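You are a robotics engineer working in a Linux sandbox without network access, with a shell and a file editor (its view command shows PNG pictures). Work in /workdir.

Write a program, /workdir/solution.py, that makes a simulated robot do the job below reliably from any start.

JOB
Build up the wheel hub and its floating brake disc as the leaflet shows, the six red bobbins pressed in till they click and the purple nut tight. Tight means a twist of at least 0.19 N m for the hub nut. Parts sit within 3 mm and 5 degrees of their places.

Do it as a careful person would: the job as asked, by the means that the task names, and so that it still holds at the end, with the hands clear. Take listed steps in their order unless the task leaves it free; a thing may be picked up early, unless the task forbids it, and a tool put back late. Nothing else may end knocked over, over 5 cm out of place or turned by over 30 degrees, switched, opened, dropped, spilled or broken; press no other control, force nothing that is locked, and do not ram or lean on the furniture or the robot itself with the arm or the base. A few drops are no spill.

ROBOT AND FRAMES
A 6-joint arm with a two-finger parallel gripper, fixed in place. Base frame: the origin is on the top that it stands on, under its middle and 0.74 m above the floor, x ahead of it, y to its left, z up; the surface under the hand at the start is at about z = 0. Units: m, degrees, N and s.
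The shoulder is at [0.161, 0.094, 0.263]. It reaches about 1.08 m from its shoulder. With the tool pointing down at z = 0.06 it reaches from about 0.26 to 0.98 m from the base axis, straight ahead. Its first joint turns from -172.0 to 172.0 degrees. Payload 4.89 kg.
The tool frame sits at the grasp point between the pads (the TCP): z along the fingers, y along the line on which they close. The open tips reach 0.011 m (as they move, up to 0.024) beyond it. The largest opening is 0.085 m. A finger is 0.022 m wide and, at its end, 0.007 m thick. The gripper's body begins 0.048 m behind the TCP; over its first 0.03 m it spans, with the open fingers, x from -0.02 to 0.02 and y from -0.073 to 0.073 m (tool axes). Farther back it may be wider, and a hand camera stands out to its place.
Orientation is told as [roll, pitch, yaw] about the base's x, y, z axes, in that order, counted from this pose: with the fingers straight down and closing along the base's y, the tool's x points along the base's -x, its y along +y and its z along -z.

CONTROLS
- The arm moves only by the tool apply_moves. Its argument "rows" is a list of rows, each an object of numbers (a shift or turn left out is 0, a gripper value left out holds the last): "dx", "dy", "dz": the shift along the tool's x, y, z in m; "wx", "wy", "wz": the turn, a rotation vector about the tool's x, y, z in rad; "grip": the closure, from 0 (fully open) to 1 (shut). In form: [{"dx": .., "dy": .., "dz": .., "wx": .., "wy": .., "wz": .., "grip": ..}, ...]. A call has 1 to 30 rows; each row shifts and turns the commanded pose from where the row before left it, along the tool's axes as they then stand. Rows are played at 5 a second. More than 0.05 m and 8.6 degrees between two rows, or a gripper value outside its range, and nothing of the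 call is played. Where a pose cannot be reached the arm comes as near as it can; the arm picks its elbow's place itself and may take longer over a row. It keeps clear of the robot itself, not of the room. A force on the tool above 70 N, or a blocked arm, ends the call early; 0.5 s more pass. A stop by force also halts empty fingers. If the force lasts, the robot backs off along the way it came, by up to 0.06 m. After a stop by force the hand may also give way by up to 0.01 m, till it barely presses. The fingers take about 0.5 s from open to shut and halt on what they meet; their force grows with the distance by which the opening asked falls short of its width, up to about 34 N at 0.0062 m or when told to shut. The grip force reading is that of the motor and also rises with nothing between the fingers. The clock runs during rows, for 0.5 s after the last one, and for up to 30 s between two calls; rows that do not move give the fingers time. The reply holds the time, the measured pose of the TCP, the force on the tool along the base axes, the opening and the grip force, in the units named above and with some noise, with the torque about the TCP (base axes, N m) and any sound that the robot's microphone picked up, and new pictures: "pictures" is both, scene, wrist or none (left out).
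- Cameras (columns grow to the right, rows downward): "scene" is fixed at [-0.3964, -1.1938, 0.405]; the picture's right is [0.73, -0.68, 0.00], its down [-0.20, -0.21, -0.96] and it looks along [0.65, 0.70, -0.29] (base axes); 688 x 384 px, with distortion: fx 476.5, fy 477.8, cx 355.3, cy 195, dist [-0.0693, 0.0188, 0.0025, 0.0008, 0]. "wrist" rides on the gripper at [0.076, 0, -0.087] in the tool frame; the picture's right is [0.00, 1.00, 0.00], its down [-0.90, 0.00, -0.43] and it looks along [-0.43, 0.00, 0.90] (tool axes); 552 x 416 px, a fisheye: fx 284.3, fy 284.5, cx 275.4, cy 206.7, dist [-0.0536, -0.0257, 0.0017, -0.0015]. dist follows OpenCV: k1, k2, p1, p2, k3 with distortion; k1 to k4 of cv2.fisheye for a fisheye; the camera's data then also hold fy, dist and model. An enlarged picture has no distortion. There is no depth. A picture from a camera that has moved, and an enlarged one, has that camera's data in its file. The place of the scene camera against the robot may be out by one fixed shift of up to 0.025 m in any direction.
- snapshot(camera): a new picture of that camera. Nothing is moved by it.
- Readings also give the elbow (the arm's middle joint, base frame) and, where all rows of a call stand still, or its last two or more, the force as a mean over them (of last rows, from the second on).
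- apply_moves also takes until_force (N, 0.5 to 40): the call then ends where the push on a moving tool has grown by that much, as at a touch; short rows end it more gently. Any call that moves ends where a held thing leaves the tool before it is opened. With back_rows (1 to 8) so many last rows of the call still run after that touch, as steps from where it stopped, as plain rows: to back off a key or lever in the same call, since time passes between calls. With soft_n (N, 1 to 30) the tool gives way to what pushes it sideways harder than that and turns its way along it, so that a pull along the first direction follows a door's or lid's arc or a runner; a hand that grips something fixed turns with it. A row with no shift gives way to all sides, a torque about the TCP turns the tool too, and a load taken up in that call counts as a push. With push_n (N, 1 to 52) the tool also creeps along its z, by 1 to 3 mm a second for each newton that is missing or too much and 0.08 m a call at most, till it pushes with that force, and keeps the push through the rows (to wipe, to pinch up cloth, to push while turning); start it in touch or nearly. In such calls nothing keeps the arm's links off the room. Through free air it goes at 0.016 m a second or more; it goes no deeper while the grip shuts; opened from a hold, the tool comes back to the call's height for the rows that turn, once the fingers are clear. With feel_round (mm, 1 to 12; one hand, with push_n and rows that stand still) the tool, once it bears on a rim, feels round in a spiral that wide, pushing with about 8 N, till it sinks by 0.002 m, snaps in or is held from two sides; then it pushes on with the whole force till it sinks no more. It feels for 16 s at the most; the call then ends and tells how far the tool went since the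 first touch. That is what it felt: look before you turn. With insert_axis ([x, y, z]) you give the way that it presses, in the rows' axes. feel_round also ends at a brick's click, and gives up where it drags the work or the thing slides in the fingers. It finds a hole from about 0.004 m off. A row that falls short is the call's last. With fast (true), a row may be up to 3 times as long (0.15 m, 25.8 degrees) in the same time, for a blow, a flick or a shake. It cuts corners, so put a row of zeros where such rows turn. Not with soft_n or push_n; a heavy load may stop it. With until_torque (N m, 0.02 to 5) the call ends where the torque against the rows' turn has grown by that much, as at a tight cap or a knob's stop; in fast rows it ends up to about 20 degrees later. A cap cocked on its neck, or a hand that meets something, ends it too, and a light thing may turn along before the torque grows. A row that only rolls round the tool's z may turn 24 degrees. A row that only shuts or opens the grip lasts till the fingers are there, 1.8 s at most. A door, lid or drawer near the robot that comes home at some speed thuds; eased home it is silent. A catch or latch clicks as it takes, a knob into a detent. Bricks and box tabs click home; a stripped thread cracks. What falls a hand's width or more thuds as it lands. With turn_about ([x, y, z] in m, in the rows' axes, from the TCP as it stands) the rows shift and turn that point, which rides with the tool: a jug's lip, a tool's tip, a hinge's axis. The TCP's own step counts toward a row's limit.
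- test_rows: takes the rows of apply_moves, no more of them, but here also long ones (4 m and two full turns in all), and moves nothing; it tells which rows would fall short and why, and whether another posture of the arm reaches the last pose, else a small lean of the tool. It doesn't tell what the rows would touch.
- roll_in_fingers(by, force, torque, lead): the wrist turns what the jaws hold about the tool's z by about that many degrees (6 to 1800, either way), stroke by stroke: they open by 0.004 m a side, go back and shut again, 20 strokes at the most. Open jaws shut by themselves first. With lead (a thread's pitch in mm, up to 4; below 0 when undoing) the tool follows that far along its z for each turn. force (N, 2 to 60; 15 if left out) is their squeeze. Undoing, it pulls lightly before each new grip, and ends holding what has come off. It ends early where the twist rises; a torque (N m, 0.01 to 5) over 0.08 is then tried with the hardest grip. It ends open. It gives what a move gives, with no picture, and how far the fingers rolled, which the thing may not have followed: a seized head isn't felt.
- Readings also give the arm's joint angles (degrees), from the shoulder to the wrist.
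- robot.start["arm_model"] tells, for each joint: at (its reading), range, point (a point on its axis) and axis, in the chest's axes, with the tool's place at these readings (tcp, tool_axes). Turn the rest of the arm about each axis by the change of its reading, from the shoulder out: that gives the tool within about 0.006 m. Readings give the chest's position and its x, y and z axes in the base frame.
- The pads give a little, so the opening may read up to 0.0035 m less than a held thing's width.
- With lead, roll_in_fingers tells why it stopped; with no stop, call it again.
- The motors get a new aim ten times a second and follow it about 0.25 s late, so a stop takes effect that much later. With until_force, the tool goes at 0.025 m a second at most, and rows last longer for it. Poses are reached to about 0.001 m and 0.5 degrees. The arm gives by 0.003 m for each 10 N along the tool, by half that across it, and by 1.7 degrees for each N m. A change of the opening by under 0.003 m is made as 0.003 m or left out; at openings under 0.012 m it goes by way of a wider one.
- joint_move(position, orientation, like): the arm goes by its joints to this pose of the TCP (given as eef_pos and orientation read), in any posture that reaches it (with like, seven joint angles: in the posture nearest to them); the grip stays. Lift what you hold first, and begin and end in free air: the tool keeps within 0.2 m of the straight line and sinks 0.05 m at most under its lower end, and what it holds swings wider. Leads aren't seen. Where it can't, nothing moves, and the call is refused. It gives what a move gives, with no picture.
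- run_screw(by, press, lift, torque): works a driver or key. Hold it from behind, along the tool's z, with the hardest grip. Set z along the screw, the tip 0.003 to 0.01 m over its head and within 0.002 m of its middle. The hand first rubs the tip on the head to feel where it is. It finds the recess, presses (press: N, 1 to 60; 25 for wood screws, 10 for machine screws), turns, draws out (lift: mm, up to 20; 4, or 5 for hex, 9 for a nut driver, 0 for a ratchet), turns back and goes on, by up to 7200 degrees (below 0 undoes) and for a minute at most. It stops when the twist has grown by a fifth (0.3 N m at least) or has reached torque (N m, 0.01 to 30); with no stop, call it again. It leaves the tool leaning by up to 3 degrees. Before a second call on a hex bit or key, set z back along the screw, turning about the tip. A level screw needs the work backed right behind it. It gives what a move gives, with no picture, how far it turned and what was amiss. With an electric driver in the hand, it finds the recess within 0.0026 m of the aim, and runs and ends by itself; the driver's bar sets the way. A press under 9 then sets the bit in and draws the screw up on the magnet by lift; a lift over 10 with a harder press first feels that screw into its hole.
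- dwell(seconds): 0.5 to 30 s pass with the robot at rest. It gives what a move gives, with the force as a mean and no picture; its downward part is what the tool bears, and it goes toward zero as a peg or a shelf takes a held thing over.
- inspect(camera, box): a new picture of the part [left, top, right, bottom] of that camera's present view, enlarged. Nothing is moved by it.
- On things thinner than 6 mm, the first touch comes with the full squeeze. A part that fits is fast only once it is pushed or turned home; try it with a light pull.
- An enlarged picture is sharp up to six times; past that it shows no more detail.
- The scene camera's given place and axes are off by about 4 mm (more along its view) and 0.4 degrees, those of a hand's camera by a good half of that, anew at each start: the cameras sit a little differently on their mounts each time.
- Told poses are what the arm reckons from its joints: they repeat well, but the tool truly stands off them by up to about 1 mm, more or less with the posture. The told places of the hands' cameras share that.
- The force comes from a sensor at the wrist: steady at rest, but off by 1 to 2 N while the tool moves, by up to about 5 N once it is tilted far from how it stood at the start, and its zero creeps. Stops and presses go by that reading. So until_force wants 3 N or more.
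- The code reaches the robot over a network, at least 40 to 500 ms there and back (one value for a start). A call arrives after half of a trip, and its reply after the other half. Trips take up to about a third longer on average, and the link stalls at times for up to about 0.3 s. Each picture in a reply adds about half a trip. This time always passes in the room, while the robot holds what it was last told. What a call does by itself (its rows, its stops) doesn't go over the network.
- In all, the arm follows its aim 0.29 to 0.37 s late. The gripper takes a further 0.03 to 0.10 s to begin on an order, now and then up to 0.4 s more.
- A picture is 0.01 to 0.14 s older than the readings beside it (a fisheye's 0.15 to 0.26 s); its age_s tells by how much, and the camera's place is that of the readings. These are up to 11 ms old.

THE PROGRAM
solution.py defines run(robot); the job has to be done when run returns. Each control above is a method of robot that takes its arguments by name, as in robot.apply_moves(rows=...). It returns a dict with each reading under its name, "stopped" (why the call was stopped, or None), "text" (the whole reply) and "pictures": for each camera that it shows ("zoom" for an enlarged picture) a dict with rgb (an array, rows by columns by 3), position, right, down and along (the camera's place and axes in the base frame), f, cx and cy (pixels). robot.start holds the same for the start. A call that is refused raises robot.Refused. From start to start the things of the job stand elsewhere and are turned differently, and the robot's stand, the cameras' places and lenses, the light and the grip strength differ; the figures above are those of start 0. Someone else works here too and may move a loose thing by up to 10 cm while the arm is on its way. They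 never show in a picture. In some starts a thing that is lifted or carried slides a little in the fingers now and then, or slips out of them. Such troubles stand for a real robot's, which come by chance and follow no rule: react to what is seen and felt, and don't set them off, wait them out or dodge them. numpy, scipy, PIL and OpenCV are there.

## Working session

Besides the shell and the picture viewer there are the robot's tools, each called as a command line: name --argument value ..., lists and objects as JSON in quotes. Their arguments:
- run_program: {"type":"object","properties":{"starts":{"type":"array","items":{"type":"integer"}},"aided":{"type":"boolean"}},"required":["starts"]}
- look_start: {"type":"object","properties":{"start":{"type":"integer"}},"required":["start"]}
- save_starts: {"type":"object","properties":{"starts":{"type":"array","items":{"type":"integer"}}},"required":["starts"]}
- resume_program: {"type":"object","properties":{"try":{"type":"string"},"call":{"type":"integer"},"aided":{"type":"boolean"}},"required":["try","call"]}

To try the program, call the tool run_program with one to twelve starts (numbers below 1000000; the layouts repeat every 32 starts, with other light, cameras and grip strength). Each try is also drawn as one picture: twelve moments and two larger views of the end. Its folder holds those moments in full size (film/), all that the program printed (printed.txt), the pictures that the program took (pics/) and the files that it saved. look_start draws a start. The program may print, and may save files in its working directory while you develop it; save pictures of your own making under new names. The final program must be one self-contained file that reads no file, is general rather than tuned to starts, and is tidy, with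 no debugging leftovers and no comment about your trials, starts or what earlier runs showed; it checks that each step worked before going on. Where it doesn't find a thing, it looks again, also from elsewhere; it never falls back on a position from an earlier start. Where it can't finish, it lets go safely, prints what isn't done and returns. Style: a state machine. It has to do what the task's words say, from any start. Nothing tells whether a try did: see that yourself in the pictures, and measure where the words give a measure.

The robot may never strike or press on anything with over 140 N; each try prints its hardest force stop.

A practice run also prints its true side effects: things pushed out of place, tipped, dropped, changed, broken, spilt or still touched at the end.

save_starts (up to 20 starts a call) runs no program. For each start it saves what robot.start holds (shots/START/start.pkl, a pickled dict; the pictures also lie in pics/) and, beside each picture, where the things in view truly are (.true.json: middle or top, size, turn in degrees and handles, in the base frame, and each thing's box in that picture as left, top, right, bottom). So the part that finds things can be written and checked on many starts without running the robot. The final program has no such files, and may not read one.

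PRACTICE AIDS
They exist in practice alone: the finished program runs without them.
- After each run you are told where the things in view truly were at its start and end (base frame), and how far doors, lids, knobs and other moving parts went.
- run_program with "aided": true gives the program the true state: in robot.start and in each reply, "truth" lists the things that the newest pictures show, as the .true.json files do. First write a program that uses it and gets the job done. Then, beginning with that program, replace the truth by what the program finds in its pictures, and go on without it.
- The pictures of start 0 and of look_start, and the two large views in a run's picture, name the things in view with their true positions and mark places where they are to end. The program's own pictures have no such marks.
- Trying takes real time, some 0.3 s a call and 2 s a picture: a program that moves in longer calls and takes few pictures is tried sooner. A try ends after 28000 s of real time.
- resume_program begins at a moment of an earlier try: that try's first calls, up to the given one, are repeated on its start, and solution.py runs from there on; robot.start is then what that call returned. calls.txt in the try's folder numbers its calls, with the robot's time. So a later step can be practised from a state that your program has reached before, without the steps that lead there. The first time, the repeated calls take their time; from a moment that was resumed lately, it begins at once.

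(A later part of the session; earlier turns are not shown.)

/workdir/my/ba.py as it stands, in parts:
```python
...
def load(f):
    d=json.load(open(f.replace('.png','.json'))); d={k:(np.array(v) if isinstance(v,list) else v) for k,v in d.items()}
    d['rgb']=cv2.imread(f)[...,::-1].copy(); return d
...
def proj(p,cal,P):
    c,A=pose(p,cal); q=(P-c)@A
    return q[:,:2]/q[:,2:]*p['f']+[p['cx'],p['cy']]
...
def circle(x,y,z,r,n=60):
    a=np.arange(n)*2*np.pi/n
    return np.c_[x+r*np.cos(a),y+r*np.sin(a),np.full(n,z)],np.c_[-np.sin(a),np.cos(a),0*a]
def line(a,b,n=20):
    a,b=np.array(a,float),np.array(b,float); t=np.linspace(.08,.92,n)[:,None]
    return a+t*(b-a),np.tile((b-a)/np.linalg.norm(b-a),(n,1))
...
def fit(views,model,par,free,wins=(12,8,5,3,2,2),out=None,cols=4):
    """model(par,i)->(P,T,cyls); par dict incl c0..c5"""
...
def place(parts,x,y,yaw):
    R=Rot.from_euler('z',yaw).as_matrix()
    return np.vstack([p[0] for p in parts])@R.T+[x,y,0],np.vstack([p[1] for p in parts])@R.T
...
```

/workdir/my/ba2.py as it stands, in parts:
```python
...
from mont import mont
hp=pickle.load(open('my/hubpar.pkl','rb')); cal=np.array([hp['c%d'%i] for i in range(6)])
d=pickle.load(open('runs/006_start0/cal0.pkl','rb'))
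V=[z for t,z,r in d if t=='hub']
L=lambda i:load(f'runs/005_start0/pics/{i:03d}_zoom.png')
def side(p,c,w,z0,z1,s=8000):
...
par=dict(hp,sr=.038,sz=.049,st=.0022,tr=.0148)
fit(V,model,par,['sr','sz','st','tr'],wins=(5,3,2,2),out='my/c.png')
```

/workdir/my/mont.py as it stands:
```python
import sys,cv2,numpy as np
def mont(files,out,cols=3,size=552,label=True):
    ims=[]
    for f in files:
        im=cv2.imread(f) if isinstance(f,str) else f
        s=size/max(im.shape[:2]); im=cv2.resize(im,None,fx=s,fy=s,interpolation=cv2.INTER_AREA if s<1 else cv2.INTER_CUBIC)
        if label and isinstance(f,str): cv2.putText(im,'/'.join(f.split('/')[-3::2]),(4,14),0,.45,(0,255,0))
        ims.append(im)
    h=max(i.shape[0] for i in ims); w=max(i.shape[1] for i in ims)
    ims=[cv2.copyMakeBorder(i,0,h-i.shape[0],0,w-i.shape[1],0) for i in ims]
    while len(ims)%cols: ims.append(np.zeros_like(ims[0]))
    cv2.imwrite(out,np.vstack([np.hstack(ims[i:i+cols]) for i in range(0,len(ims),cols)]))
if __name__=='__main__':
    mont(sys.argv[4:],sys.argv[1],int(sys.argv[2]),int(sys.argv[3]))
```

View /workdir/my/a.png

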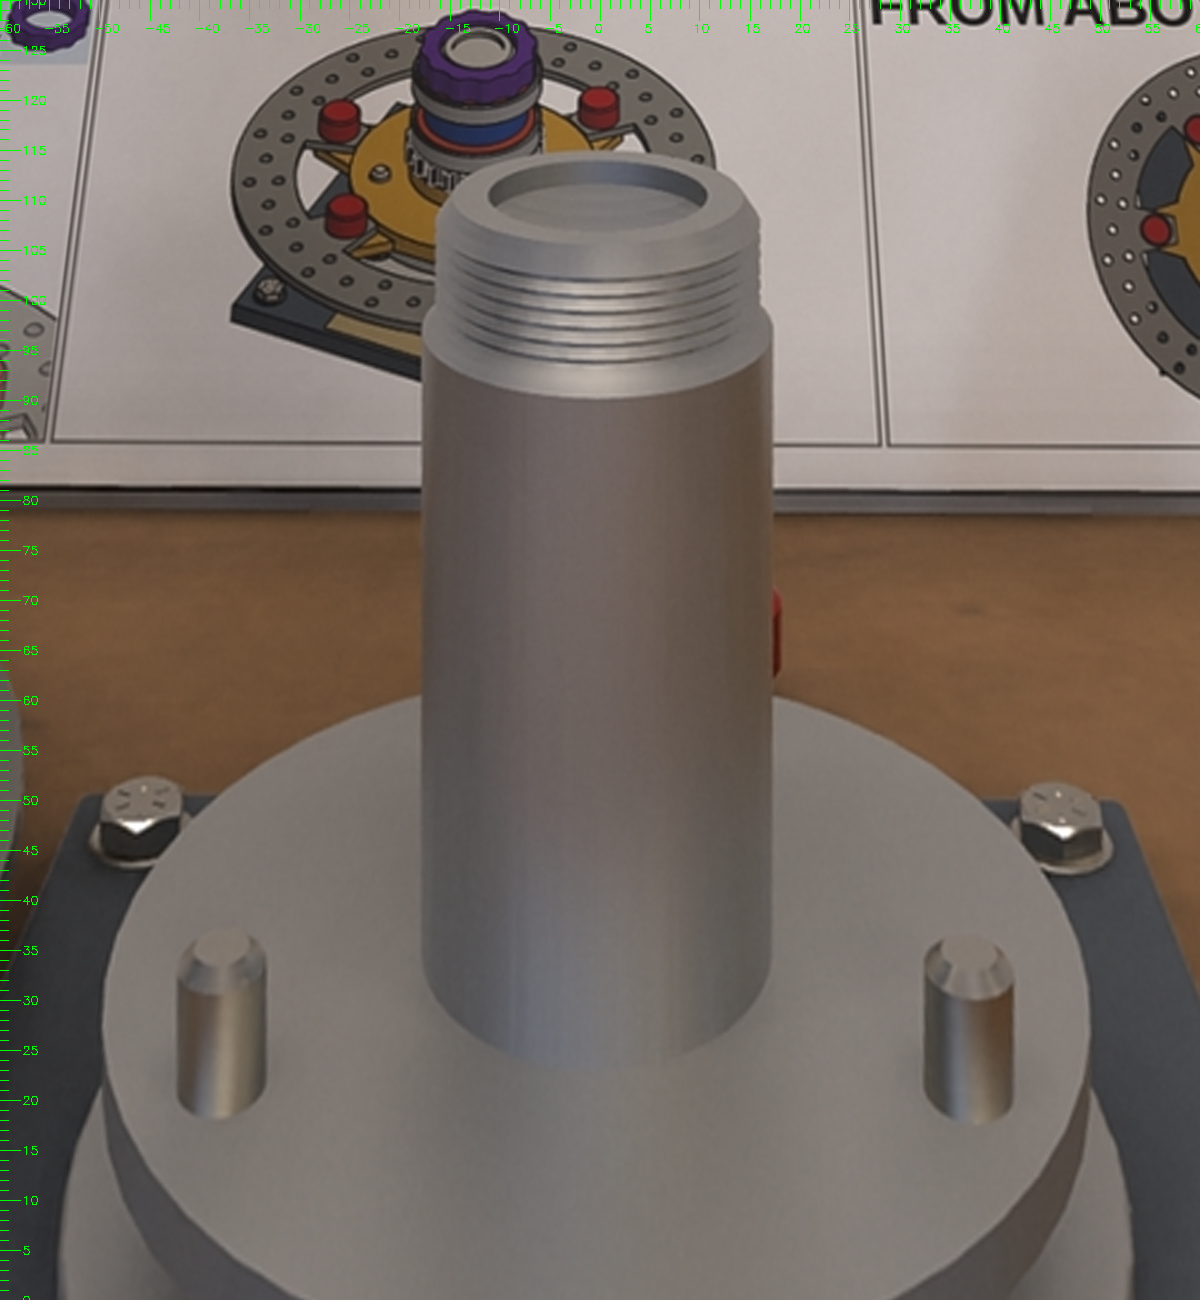

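View /workdir/my/b.png

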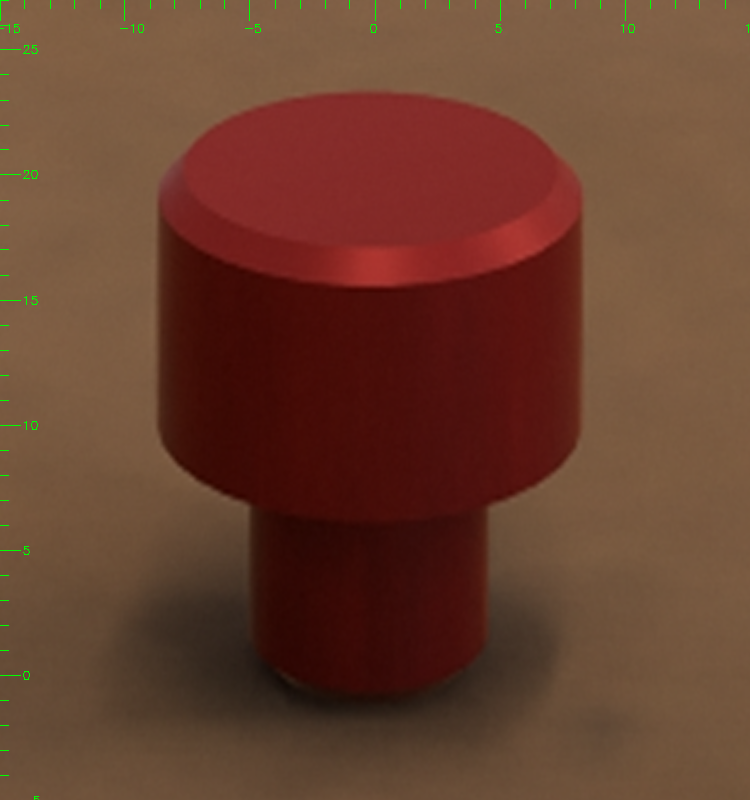

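```bash
cd /workdir; cat > my/base.py <<'E'
import numpy as np, cv2, pickle, json, time
from scipy.spatial.transform import Rotation as Rot
R0=np.diag([-1.,1.,-1.])
def rot_of(o): return Rot.from_euler('xyz',o,degrees=True).as_matrix()@R0
def down(yaw): return rot_of([0,0,yaw])
class Arm:
    def __init__(s,robot):
        s.r=robot; s.note(robot.start)
    def note(s,r):
        s.last=r; s.p=np.array(r['eef_pos']); s.R=rot_of(r['orientation']); return r
    def rows(s,p,R,step=0.045,turn=8.0,grip=None,p0=None,R1=None):
        p0=s.p if p0 is None else p0; R1=s.R if R1 is None else R1
        d=np.asarray(p,float)-p0; w=Rot.from_matrix(R1.T@R).as_rotvec()
        n=max(1,int(np.ceil(max(np.linalg.norm(d)/step,np.degrees(np.linalg.norm(w))/turn))))
        out=[];Rc=R1
        for i in range(n):
            t=Rc.T@d/n
            row=dict(dx=t[0],dy=t[1],dz=t[2],wx=w[0]/n,wy=w[1]/n,wz=w[2]/n)
            if grip is not None: row['grip']=grip
            out.append({k:float(v) for k,v in row.items()}); Rc=Rc@Rot.from_rotvec(w/n).as_matrix()
        return out
    def go(s,p,R=None,step=0.045,turn=8.0,grip=None,rest=2,**kw):
        R=s.R if R is None else R
        rows=s.rows(p,R,step,turn,grip)+[{}]*rest
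        for i in range(0,len(rows),30):
            s.note(s.r.apply_moves(rows=rows[i:i+30],**kw))
            if s.last['stopped']: break
        e=np.linalg.norm(s.p-p); a=np.degrees(Rot.from_matrix(s.R.T@R).magnitude())
        if e>0.004 or a>2: print('SHORT',round(e,4),round(a,1),s.last['text'].split('time:')[0],s.last['stopped'])
        return s.last
    def fine(s,p,R=None,n=2):
        R=s.R if R is None else R
        for i in range(n): s.go(p,R)
    def grip(s,g):
        return s.note(s.r.apply_moves(rows=[{'grip':g}]))
CAM=np.array([0.076,0,-0.087]); CA=np.array([-0.4312,0,0.9023])
def aim(pt,dist,o):
    R=rot_of(o); c=np.array(pt)-R@CA*dist
    return c-R@CAM,R
def zoom(robot,w,c=(275,207)):
    return robot.inspect(camera='wrist',box=[int(c[0]-w/2),int(c[1]-w/2),int(c[0]+w/2),int(c[1]+w/2)])
def brief(r):
    return ' '.join(f"{k}={r.get(k)}" for k in ('time','eef_pos','orientation','contact_force','moment','opening','grasp_force','stopped'))+' | '+' / '.join(l for l in r['text'].split('\n') if l.split(':')[0] not in ('time','eef_pos','orientation','contact_force','moment','opening','grasp_force','joint angles','elbow','chest position','chest axes',"joints allow a turn about the tool's z of"))
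E
cat my/base.py > solution.py; cat >> solution.py <<'E'
def run(robot):
    a=Arm(robot); out=[]
    def shot(tag,pt,d,o,w):
        p,R=aim(pt,d,o)
        a.go(p,R,rest=3); z=zoom(robot,w)
        out.append((tag,z['pictures']['zoom'],{k:v for k,v in a.last.items() if k!='pictures'}))
    a.go([0.30,-0.46,0.38]); a.go([0.1,-0.45,0.2],down(-90))
    t=time.time()
    for x,y,z,o in [(0.031,-0.23,0.03,[0,0,-90]),(0.031,-0.23,0.03,[0,0,-180]),(0.031,-0.23,0.03,[0,0,0]),(0.031,-0.23,0.03,[0,0,-230]),(0.031,-0.23,0.15,[0,0,-90]),(0.031,-0.23,0.15,[0,0,-180]),(0.031,-0.23,0.15,[0,0,0]),(0.031,-0.23,0.15,[0,0,-230]),(0.031,-0.18,0.03,[0,0,-180]),(0.2,-0.39,0.156,[0,-25,-60]),(0.34,-1.0,0.02,[0,0,-90]),(0.34,-1.0,0.02,[0,-40,-75])]:
        p=np.array([x,y,max(z,.15)]);R=rot_of(o)
        rows=a.rows(p,R,.1,15)+a.rows([x,y,z],R,.02,p0=p,R1=R)
        r=robot.test_rows(rows=rows); print((x,y,z,o),len(rows),{k:v for k,v in r.items() if k!='pictures'})
    print('test time',time.time()-t)
    a.go([0.24,-0.46,0.22],down(0))
    for yaw in (0,-90,-180):
        shot('disc',[0.248,-0.293,0.024],0.27,[0,10,yaw],230)
    a.go([0.24,-0.46,0.22],down(-180))
    for yaw in (-180,-90,0):
        shot('carrier',[0.257,-0.612,0.01],0.24,[0,0,yaw],180)
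    shot('carrier',[0.257,-0.612,0.01],0.24,[0,25,0],180)
    for tag,p in (('ring',[-0.027,-0.582,0.005]),('bearing',[0.024,-0.714,0.005]),('nut',[0.127,-0.805,0.006]),('spacer',[0.188,-0.911,0.008]),('bobbin',[0.12,-0.64,0.01])):
        for yaw in (-20,-150):
            shot(tag,p,0.17,[0,0,yaw],110)
    a.go([0.1,-0.7,0.12],down(-80))
    for i in range(5):
        print(brief(a.go([0.1,-0.7,0.10],down(-80))))
    for i in range(5):
        print(brief(a.go([0.1005+i*.0003,-0.7,0.10],down(-80))))
    a.go([0.1,-0.5,0.3],down(-80))
    for yaw in (-150,-220):
        a.go([0.1,-0.35,0.3],down(yaw),rest=3,pictures='wrist')
    a.go([0.25,-0.25,0.3],down(-200),rest=3,pictures='wrist')
    a.go([0.35,-0.05,0.3],down(-160),rest=3,pictures='both')
    pickle.dump(out,open('cal0.pkl','wb'))
E
```

```text
(no output)
```

run_program --starts '[0]'

```text
start 0: the program ran to its end; ended at 110 s after 66 calls; force stops 0; side effects: none; picture: runs/007_start0/film.png
truly, at the start (base frame, m): disc carrier middle [0.257, -0.612, 0.01], turned -72.0 degrees; floating brake disc middle [0.248, -0.293, 0.024], turned -73.0 degrees; toothed ring middle [-0.027, -0.582, 0.005], turned 69.0 degrees; wheel bearing middle [0.388, -0.808, 0.005], turned 41.0 degrees; bearing spacer middle [0.188, -0.911, 0.008], turned 169.0 degrees; wheel bearing middle [0.024, -0.714, 0.005], turned -151.0 degrees; disc bobbin middle [0.128, -0.507, 0.01], turned 147.0 degrees; disc bobbin middle [0.146, -0.589, 0.01], turned 12.0 degrees; disc bobbin middle [0.329, -0.478, 0.01], turned 77.0 degrees; disc bobbin middle [0.12, -0.64, 0.01], turned -86.0 degrees; disc bobbin middle [0.031, -0.23, 0.01], turned -100.0 degrees; disc bobbin middle [0.024, -0.412, 0.01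], turned -24.0 degrees; hub nut middle [0.127, -0.805, 0.006], turned -169.0 degrees; leaflet middle [0.489, -0.46, 0.133], turned -90.0 degrees; disc rest middle [0.248, -0.293, 0.011], turned -81.0 degrees
truly, at the end (base frame, m): disc carrier middle [0.257, -0.612, 0.01], turned -72.0 degrees; floating brake disc middle [0.248, -0.293, 0.024], turned -73.0 degrees; toothed ring middle [-0.027, -0.582, 0.005], turned 69.0 degrees; wheel bearing middle [0.388, -0.808, 0.005], turned 41.0 degrees; bearing spacer middle [0.188, -0.911, 0.008], turned 169.0 degrees; wheel bearing middle [0.024, -0.714, 0.005], turned -151.0 degrees; disc bobbin middle [0.128, -0.507, 0.01], turned 147.0 degrees; disc bobbin middle [0.146, -0.589, 0.01], turned 12.0 degrees; disc bobbin middle [0.329, -0.478, 0.01], turned 77.0 degrees; disc bobbin middle [0.12, -0.64, 0.01], turned -86.0 degrees; disc bobbin middle [0.031, -0.23, 0.01], turned -100.0 degrees; disc bobbin middle [0.024, -0.412, 0.01], turned -24.0 degrees; hub nut middle [0.127, -0.805, 0.006], turned -169.0 degrees; disc rest middle [0.248, -0.293, 0.011], turned -81.0 degrees
0.039 m and 0.0 degrees; no clear posture reaches the last pose from here)', 'would fall short': 'row 6, 7, 8, 9, 10, 11, 12, 13, 14 (row 6: joint 3 at its end (1 is at the shoulder); short by 0.039 m and 0.0 degrees; no clear posture reaches the last pose from here)'}
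(0.34, -1.0, 0.02, [0, -40, -75]) 14 {'stopped': None, 'text': 'every row is in reach', 'every row is in reach': ''}
test time 2.499593734741211
time=84.7 eef_pos=[0.1001, -0.7002, 0.0996] orientation=[-0.2, 0.0, -80.0] contact_force=[0.2, 0.0, 0.3] moment=[0.01, 0.04, 0.0] opening=0.0851 grasp_force=0.2 stopped=None | mean force: [0.04, -0.01, 0.17]
time=86.0 eef_pos=[0.0999, -0.7002, 0.0997] orientation=[0.5, -0.1, -80.0] contact_force=[-0.1, 0.2, 0.3] moment=[-0.02, 0.0, 0.0] opening=0.0851 grasp_force=0.0 stopped=None | mean force: [0.15, 0.07, 0.55]
time=87.3 eef_pos=[0.1003, -0.6998, 0.1003] orientation=[-0.2, 0.0, -80.0] contact_force=[0.1, 0.5, 0.3] moment=[-0.05, 0.02, 0.01] opening=0.0851 grasp_force=0.0 stopped=None | mean force: [0.04, 0.28, 0.44]
time=88.7 eef_pos=[0.1003, -0.6998, 0.1003] orientation=[-0.2, 0.0, -80.0] contact_force=[0.0, 0.0, 0.6] moment=[0.01, 0.0, 0.0] opening=0.0851 grasp_force=0.0 stopped=None | mean force: [-0.02, 0.21, 0.33]
time=90.0 eef_pos=[0.0998, -0.7001, 0.0994] orientation=[-0.2, 0.0, -80.0] contact_force=[0.0, 0.3, 0.3] moment=[-0.04, 0.01, 0.0] opening=0.0851 grasp_force=0.1 stopped=None | mean force: [0.03, 0.3, 0.37]
time=91.3 eef_pos=[0.1005, -0.6993, 0.1007] orientation=[0.5, -0.1, -80.0] contact_force=[0.0, 0.2, -0.3] moment=[-0.02, 0.0, -0.02] opening=0.0851 grasp_force=0.1 stopped=None | mean force: [0.02, 0.18, 0.07]
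time=92.6 eef_pos=[0.101, -0.7009, 0.0994] orientation=[0.2, 0.3, -80.0] contact_force=[0.0, 0.6, 0.0] moment=[-0.07, 0.02, 0.0] opening=0.0851 grasp_force=0.0 stopped=None | mean force: [0.0, 0.22, 0.03]
time=94.0 eef_pos=[0.101, -0.6993, 0.1005] orientation=[-0.2, 0.0, -80.0] contact_force=[-0.2, -0.1, 0.1] moment=[0.02, -0.04, 0.0] opening=0.0851 grasp_force=0.1 stopped=None | mean force: [-0.29, -0.02, 0.0]
time=95.3 eef_pos=[0.1014, -0.7, 0.0996] orientation=[-0.2, 0.0, -80.0] contact_force=[-0.4, -0.1, 0.0] moment=[0.02, -0.06, -0.01] opening=0.0851 grasp_force=0.1 stopped=None | mean force: [-0.48, -0.09, 0.03]
time=96.6 eef_pos=[0.1014, -0.7, 0.0996] orientation=[-0.2, 0.0, -80.0] contact_force=[-0.5, -0.1, 0.2] moment=[0.02, -0.07, -0.01] opening=0.0851 grasp_force=0.0 stopped=None | mean force: [-0.49, -0.1, 0.04]
```

```bash
cd /workdir; cat runs/007_start0/printed.txt | cut -c1-600
```

```text
(0.031, -0.23, 0.03, [0, 0, -90]) 9 {'stopped': None, 'text': "would fall short: row 1, 2, 3, 4, 5, 6, 7, 8, 9 (row 1: the arm would meet the robot's body; short by 0.02 m and 0.0 degrees; no clear posture reaches the last pose from here; it does with the tool turned by [21.0, 21.0, 0.0] degrees about the base axes)", 'would fall short': "row 1, 2, 3, 4, 5, 6, 7, 8, 9 (row 1: the arm would meet the robot's body; short by 0.02 m and 0.0 degrees; no clear posture reaches the last pose from here; it does with the tool turned by [21.0, 21.0, 0.0] degrees about the base axes)"}
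(0.031, -0.23, 0.03, [0, 0, -180]) 13 {'stopped': None, 'text': "would fall short: row 2, 3, 4, 5, 6, 7, 8, 9, 10, 11, 12, 13 (row 2: the arm would meet the robot's body; short by 0.008 m and 3.0 degrees; no clear posture reaches the last pose from here)", 'would fall short': "row 2, 3, 4, 5, 6, 7, 8, 9, 10, 11, 12, 13 (row 2: the arm would meet the robot's body; short by 0.008 m and 3.0 degrees; no clear posture reaches the last pose from here)"}
(0.031, -0.23, 0.03, [0, 0, 0]) 12 {'stopped': None, 'text': "would fall short: row 2, 3, 4, 5, 6, 7, 8, 9, 10, 11, 12 (row 2: the arm would meet the robot's body; short by 0.02 m and 8.0 degrees; no clear posture reaches the last pose from here)", 'would fall short': "row 2, 3, 4, 5, 6, 7, 8, 9, 10, 11, 12 (row 2: the arm would meet the robot's body; short by 0.02 m and 8.0 degrees; no clear posture reaches the last pose from here)"}
(0.031, -0.23, 0.03, [0, 0, -230]) 16 {'stopped': None, 'text': "would fall short: row 3, 4, 5, 6, 7, 8, 9, 10, 11, 12, 13, 14, 15, 16 (row 3: the arm would meet the robot's body; short by 0.012 m and 7.0 degrees; no clear posture reaches the last pose from here)", 'would fall short': "row 3, 4, 5, 6, 7, 8, 9, 10, 11, 12, 13, 14, 15, 16 (row 3: the arm would meet the robot's body; short by 0.012 m and 7.0 degrees; no clear posture reaches the last pose from here)"}
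(0.031, -0.23, 0.15, [0, 0, -90]) 4 {'stopped': None, 'text': "would fall short: row 1, 2, 3, 4 (row 1: the arm would meet the robot's body; short by 0.02 m and 0.0 degrees; another posture of the arm reaches the last pose)", 'would fall short': "row 1, 2, 3, 4 (row 1: the arm would meet the robot's body; short by 0.02 m and 0.0 degrees; another posture of the arm reaches the last pose)"}
(0.031, -0.23, 0.15, [0, 0, -180]) 8 {'stopped': None, 'text': "would fall short: row 2, 3, 4, 5, 6, 7, 8 (row 2: the arm would meet the robot's body; short by 0.008 m and 3.0 degrees; another posture of the arm reaches the last pose)", 'would fall short': "row 2, 3, 4, 5, 6, 7, 8 (row 2: the arm would meet the robot's body; short by 0.008 m and 3.0 degrees; another posture of the arm reaches the last pose)"}
(0.031, -0.23, 0.15, [0, 0, 0]) 7 {'stopped': None, 'text': "would fall short: row 2, 3, 4, 5, 6, 7 (row 2: the arm would meet the robot's body; short by 0.02 m and 8.0 degrees; another posture of the arm reaches the last pose)", 'would fall short': "row 2, 3, 4, 5, 6, 7 (row 2: the arm would meet the robot's body; short by 0.02 m and 8.0 degrees; another posture of the arm reaches the last pose)"}
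(0.031, -0.23, 0.15, [0, 0, -230]) 11 {'stopped': None, 'text': "would fall short: row 3, 4, 5, 6, 7, 8, 9, 10, 11 (row 3: the arm would meet the robot's body; short by 0.012 m and 7.0 degrees; another posture of the arm reaches the last pose)", 'would fall short': "row 3, 4, 5, 6, 7, 8, 9, 10, 11 (row 3: the arm would meet the robot's body; short by 0.012 m and 7.0 degrees; another posture of the arm reaches the last pose)"}
(0.031, -0.18, 0.03, [0, 0, -180]) 13 {'stopped': None, 'text': "would fall short: row 2, 3, 4, 5, 6, 7, 8, 9, 10, 11, 12, 13 (row 2: the arm would meet the robot's body; short by 0.019 m and 6.0 degrees; no clear posture reaches the last pose from here)", 'would fall short': "row 2, 3, 4, 5, 6, 7, 8, 9, 10, 11, 12, 13 (row 2: the arm would meet the robot's body; short by 0.019 m and 6.0 degrees; no clear posture reaches the last pose from here)"}
(0.2, -0.39, 0.156, [0, -25, -60]) 4 {'stopped': None, 'text': 'every row is in reach', 'every row is in reach': ''}
(0.34, -1.0, 0.02, [0, 0, -90]) 14 {'stopped': None, 'text': 'would fall short: row 6, 7, 8, 9, 10, 11, 12, 13, 14 (row 6: joint 3 at its end (1 is at the shoulder); short by 0.039 m and 0.0 degrees; no clear posture reaches the last pose from here)', 'would fall short': 'row 6, 7, 8, 9, 10, 11, 12, 13, 14 (row 6: joint 3 at its end (1 is at the shoulder); short by 0.039 m and 0.0 degrees; no clear posture reaches the last pose from here)'}
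(0.34, -1.0, 0.02, [0, -40, -75]) 14 {'stopped': None, 'text': 'every row is in reach', 'every row is in reach': ''}
test time 2.499593734741211
time=84.7 eef_pos=[0.1001, -0.7002, 0.0996] orientation=[-0.2, 0.0, -80.0] contact_force=[0.2, 0.0, 0.3] moment=[0.01, 0.04, 0.0] opening=0.0851 grasp_force=0.2 stopped=None | mean force: [0.04, -0.01, 0.17]
time=86.0 eef_pos=[0.0999, -0.7002, 0.0997] orientation=[0.5, -0.1, -80.0] contact_force=[-0.1, 0.2, 0.3] moment=[-0.02, 0.0, 0.0] opening=0.0851 grasp_force=0.0 stopped=None | mean force: [0.15, 0.07, 0.55]
time=87.3 eef_pos=[0.1003, -0.6998, 0.1003] orientation=[-0.2, 0.0, -80.0] contact_force=[0.1, 0.5, 0.3] moment=[-0.05, 0.02, 0.01] opening=0.0851 grasp_force=0.0 stopped=None | mean force: [0.04, 0.28, 0.44]
time=88.7 eef_pos=[0.1003, -0.6998, 0.1003] orientation=[-0.2, 0.0, -80.0] contact_force=[0.0, 0.0, 0.6] moment=[0.01, 0.0, 0.0] opening=0.0851 grasp_force=0.0 stopped=None | mean force: [-0.02, 0.21, 0.33]
time=90.0 eef_pos=[0.0998, -0.7001, 0.0994] orientation=[-0.2, 0.0, -80.0] contact_force=[0.0, 0.3, 0.3] moment=[-0.04, 0.01, 0.0] opening=0.0851 grasp_force=0.1 stopped=None | mean force: [0.03, 0.3, 0.37]
time=91.3 eef_pos=[0.1005, -0.6993, 0.1007] orientation=[0.5, -0.1, -80.0] contact_force=[0.0, 0.2, -0.3] moment=[-0.02, 0.0, -0.02] opening=0.0851 grasp_force=0.1 stopped=None | mean force: [0.02, 0.18, 0.07]
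time=92.6 eef_pos=[0.101, -0.7009, 0.0994] orientation=[0.2, 0.3, -80.0] contact_force=[0.0, 0.6, 0.0] moment=[-0.07, 0.02, 0.0] opening=0.0851 grasp_force=0.0 stopped=None | mean force: [0.0, 0.22, 0.03]
time=94.0 eef_pos=[0.101, -0.6993, 0.1005] orientation=[-0.2, 0.0, -80.0] contact_force=[-0.2, -0.1, 0.1] moment=[0.02, -0.04, 0.0] opening=0.0851 grasp_force=0.1 stopped=None | mean force: [-0.29, -0.02, 0.0]
time=95.3 eef_pos=[0.1014, -0.7, 0.0996] orientation=[-0.2, 0.0, -80.0] contact_force=[-0.4, -0.1, 0.0] moment=[0.02, -0.06, -0.01] opening=0.0851 grasp_force=0.1 stopped=None | mean force: [-0.48, -0.09, 0.03]
time=96.6 eef_pos=[0.1014, -0.7, 0.0996] orientation=[-0.2, 0.0, -80.0] contact_force=[-0.5, -0.1, 0.2] moment=[0.02, -0.07, -0.01] opening=0.0851 grasp_force=0.0 stopped=None | mean force: [-0.49, -0.1, 0.04]
```

```bash
cd /workdir; ls runs/007_start0/pics/ | grep -v zoom | grep png; python3 my/mont.py my/a.png 3 688 $(ls runs/007_start0/pics/*wrist.png | tail -4) $(ls runs/007_start0/pics/*scene.png | tail -1) shots/29/pics/000_scene.png shots/24/pics/000_scene.png shots/25/pics/000_scene.png shots/27/pics/000_scene.png
```

```text
000_scene.png
000_wrist.png
076_wrist.png
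078_wrist.png
079_wrist.png
081_scene.png
081_wrist.png
```

View /workdir/my/a.png

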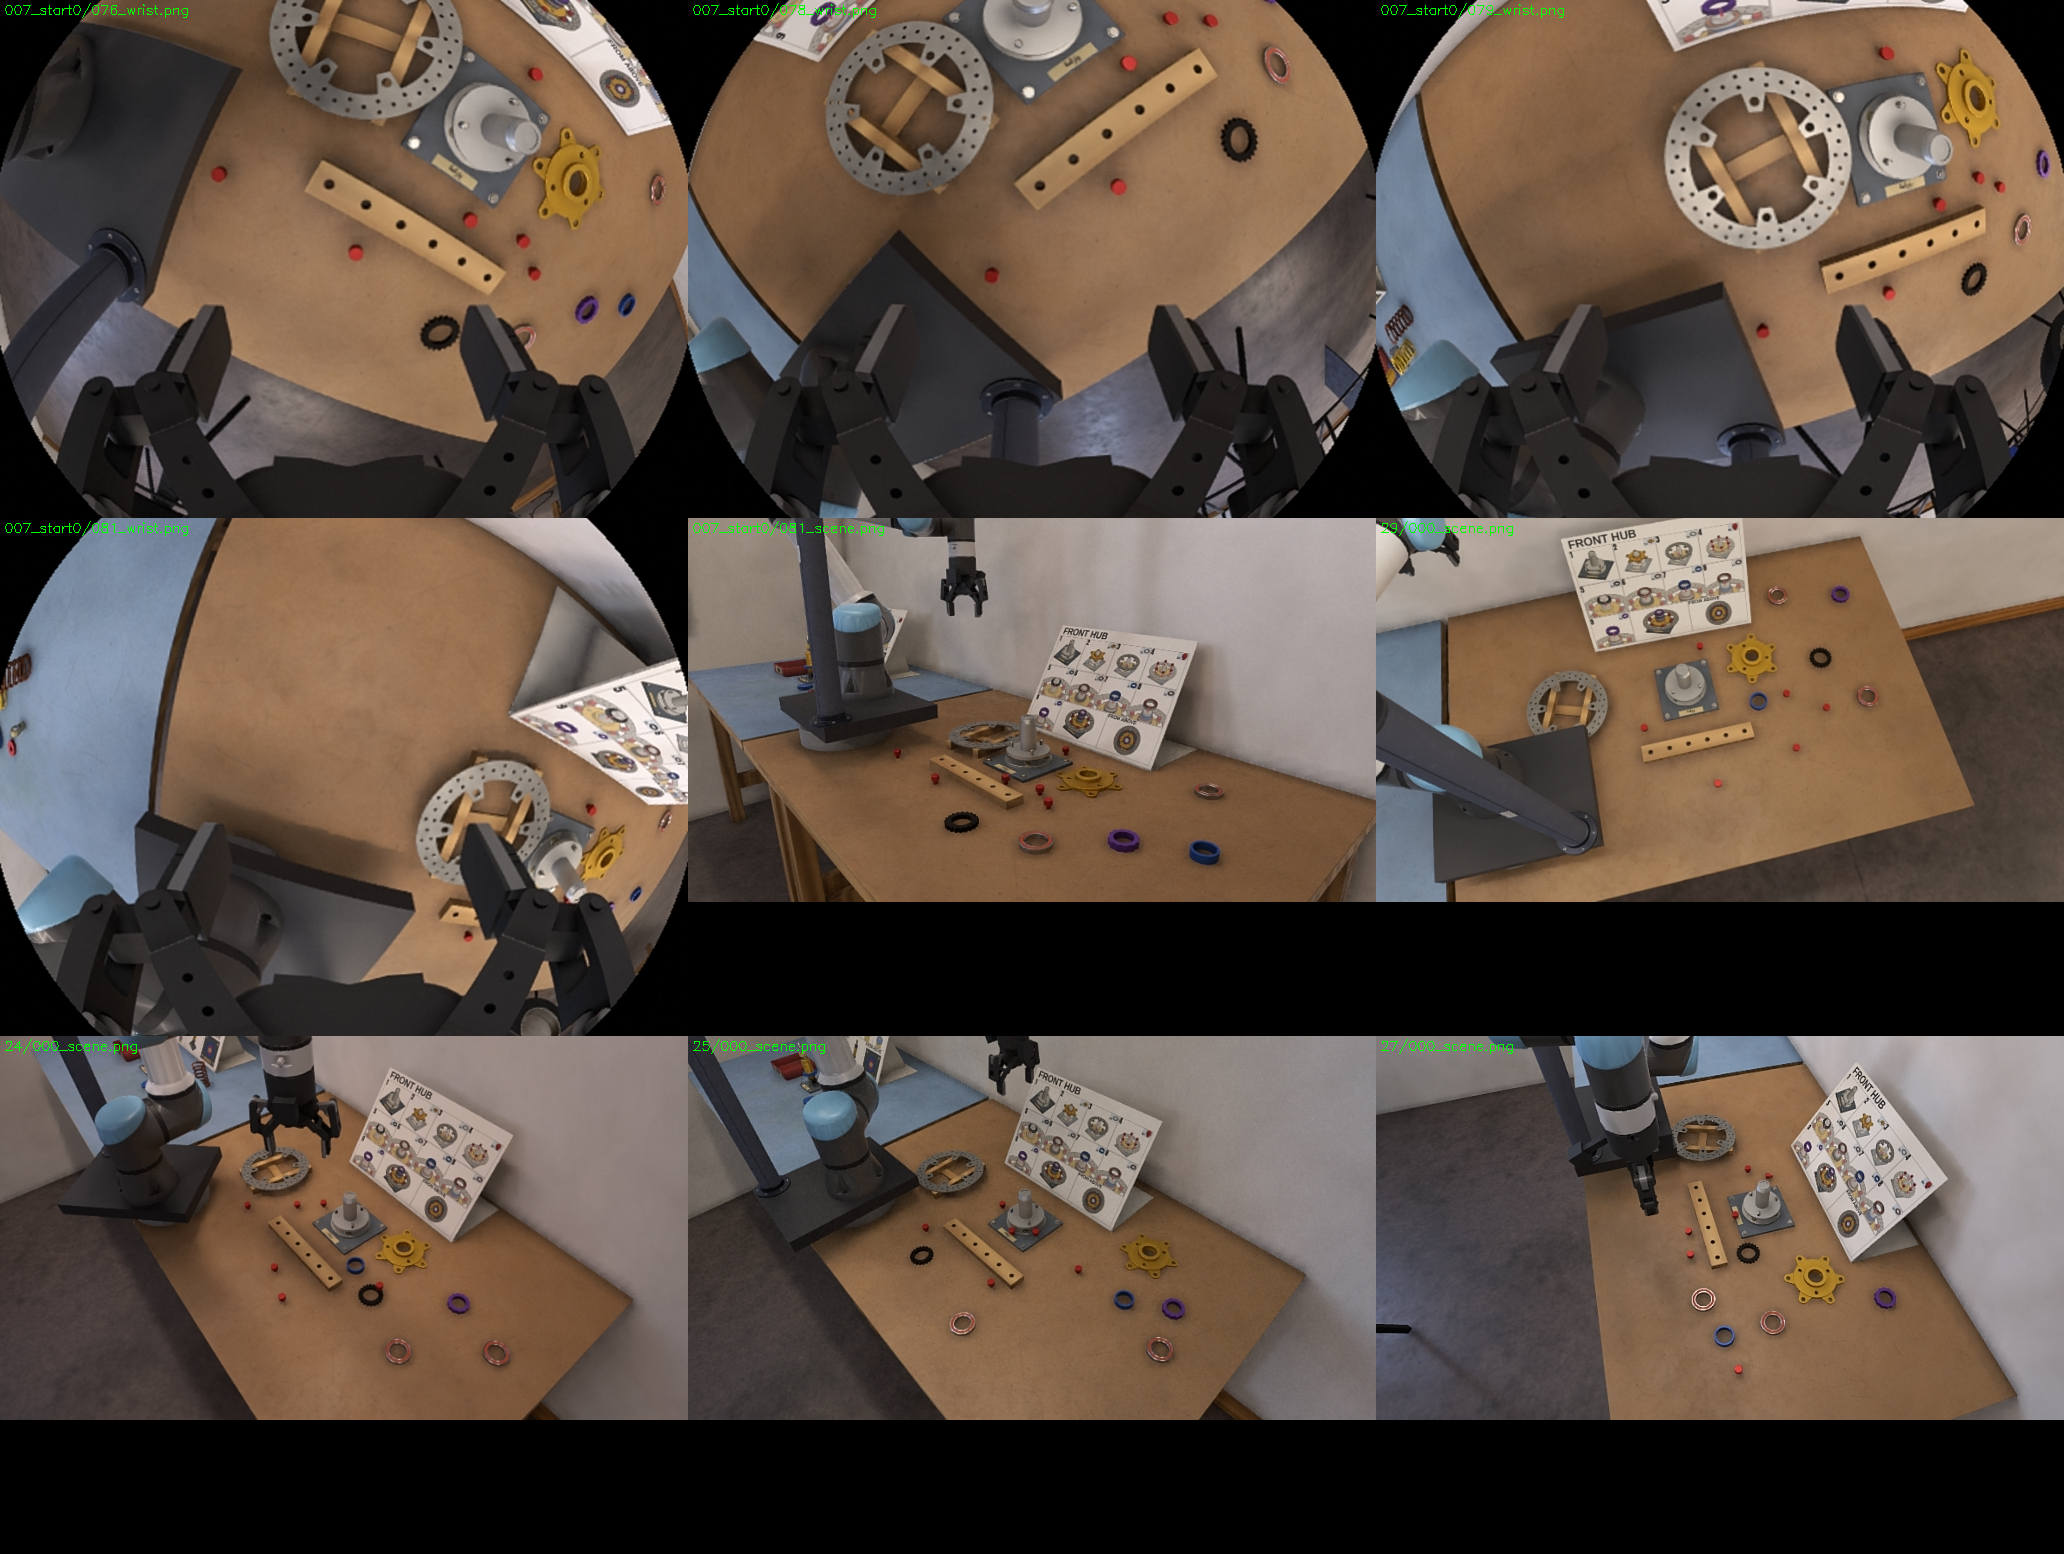

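```bash
cd /workdir; cat > my/ba3.py <<'E'
import sys; sys.path.insert(0,'my')
from ba import *
from mont import mont
hp=pickle.load(open('my/hubpar.pkl','rb')); C={'c%d'%i:hp['c%d'%i] for i in range(6)}; cal=np.array(list(C.values()))
d=pickle.load(open('runs/007_start0/cal0.pkl','rb'))
L=lambda i:load(f'runs/005_start0/pics/{i:03d}_zoom.png')
G=lambda tag:[z for t,z,r in d if t==tag]
def top(p,c,w,z,s):
    u,v=np.meshgrid(np.arange(-w,w,1/s),np.arange(w,-w,-1/s))
    P=np.c_[c[0]+u.ravel(),c[1]+v.ravel(),np.full(u.size,z)]
    uv=proj(p,cal,P).reshape(*u.shape,2).astype(np.float32)
    im=cv2.remap(p['rgb'][...,::-1].copy(),uv[...,0],uv[...,1],cv2.INTER_CUBIC)
    for k in range(-int(w*1000),int(w*1000)+1):
        x=int((w+k/1000)*s); y=int(w*s); cv2.line(im,(x,y),(x,y+(12 if k%5==0 else 5)),(0,255,0))
        if k%10==0: cv2.putText(im,str(k),(x-6,y+24),0,.4,(0,255,0))
    return im
if __name__=='__main__':
    ring=lambda R,n,ph,z,r,m=20:[circle(R*np.cos(a),R*np.sin(a),z,r,m) for a in ph+np.arange(n)*2*np.pi/n]
    def model(q,i):
        return *place(ring(q['R'],6,0,q['az'],q['ar'])+ring(q['S'],3,np.pi/2,q['pz'],q['sr'])+[circle(0,0,q['pz'],q['pr']),circle(0,0,q['bz'],q['br']),circle(0,0,q['bz'],q['ir'])],q['x'],q['y'],q['yaw']),[(q['x'],q['y'],.025,.01,.018)]
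    par=dict(C,x=.2565,y=-.612,yaw=np.radians(-72),R=.06,az=.005,ar=.0052,S=.039,pz=.009,sr=.0048,pr=.05,bz=.019,br=.026,ir=.018)
    par=fit(G('carrier')+[L(12)],model,par,['x','y','yaw'],wins=(8,5))
    par=fit(G('carrier')+[L(12),L(35)],model,par,[k for k in par if k[0]!='c'],wins=(4,3,2,2),out='my/a.png',cols=3)
    cv2.imwrite('my/b.png',top(L(12),[par['x'],par['y']],.078,.005,7000))
    def model(q,i):
        return *place(ring(q['R'],6,0,q['z'],q['ar'])+[circle(0,0,q['z'],q['pr'],120),circle(0,0,q['z'],q['ir'],120)],q['x'],q['y'],q['yaw']),[]
    par=dict(C,x=.2475,y=-.293,yaw=np.radians(-73),R=.06,z=.026,ar=.0052,pr=.1,ir=.074)
    par=fit(G('disc')+[L(14)],model,par,['x','y','yaw'],wins=(8,5))
    par=fit(G('disc')+[L(14),L(42)],model,par,[k for k in par if k[0]!='c'],wins=(4,3,2,2))
    cv2.imwrite('my/c.png',top(L(14),[par['x'],par['y']],.108,.026,5000))
    ims=[]
    for tag,c,z,i in (('ring',[-0.027,-0.582],.009,19),('bearing',[0.024,-0.714],.01,21),('nut',[0.127,-0.805],.012,23),('spacer',[0.188,-0.911],.015,25)):
        rs={'ring':[.018],'bearing':[.0208,.0248,.018],'nut':[.0167],'spacer':[.018,.022]}[tag]
        def model(q,i): return *place([circle(0,0,q['z'],q['r%d'%k]) for k in range(len(rs))],q['x'],q['y'],0),[]
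        par=dict(C,x=c[0]-.0005,y=c[1],z=z,**{'r%d'%k:r for k,r in enumerate(rs)})
        par=fit(G(tag)+[L(i)],model,par,['x','y'],wins=(10,8))
        par=fit(G(tag)+[L(i)],model,par,[k for k in par if k[0]!='c'],wins=(6,4,2))
        ims.append(top(G(tag)[0],[par['x'],par['y']],.032,z,11000))
    mont(ims,'my/d.png',2,704)
E
python3 my/ba3.py
```

```text
median res px 1.629 1367
{'x': np.float64(256.56), 'y': np.float64(-612.58), 'yaw': np.float64(-1258.15)}
median res px 0.363 1585
{'x': np.float64(256.73), 'y': np.float64(-612.58), 'yaw': np.float64(-1258.76), 'R': np.float64(63.1), 'az': np.float64(4.85), 'ar': np.float64(5.28), 'S': np.float64(39.07), 'pz': np.float64(8.77), 'sr': np.float64(4.61), 'pr': np.float64(51.14), 'bz': np.float64(18.91), 'br': np.float64(26.21), 'ir': np.float64(18.49)}
median res px 0.531 1095
{'x': np.float64(247.17), 'y': np.float64(-293.7), 'yaw': np.float64(-1271.24)}
median res px 0.276 1341
{'x': np.float64(247.19), 'y': np.float64(-293.71), 'yaw': np.float64(-1270.67), 'R': np.float64(63.09), 'z': np.float64(25.91), 'ar': np.float64(5.17), 'pr': np.float64(100.0), 'ir': np.float64(74.01)}
median res px 1.535 133
{'x': np.float64(-27.46), 'y': np.float64(-582.36)}
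median res px 0.24 125
{'x': np.float64(-27.43), 'y': np.float64(-582.17), 'z': np.float64(9.18), 'r0': np.float64(17.78)}
median res px 3.441 508
{'x': np.float64(23.06), 'y': np.float64(-713.93)}
median res px 0.741 361
{'x': np.float64(23.1), 'y': np.float64(-714.17), 'z': np.float64(8.99), 'r0': np.float64(20.34), 'r1': np.float64(25.18), 'r2': np.float64(17.96)}
median res px 1.26 138
{'x': np.float64(126.4), 'y': np.float64(-805.09)}
median res px 0.331 117
{'x': np.float64(126.41), 'y': np.float64(-805.19), 'z': np.float64(12.13), 'r0': np.float64(16.57)}
median res px 2.663 359
{'x': np.float64(187.26), 'y': np.float64(-911.23)}
median res px 0.522 276
{'x': np.float64(187.03), 'y': np.float64(-911.31), 'z': np.float64(14.3), 'r0': np.float64(17.77), 'r1': np.float64(22.04)}
```

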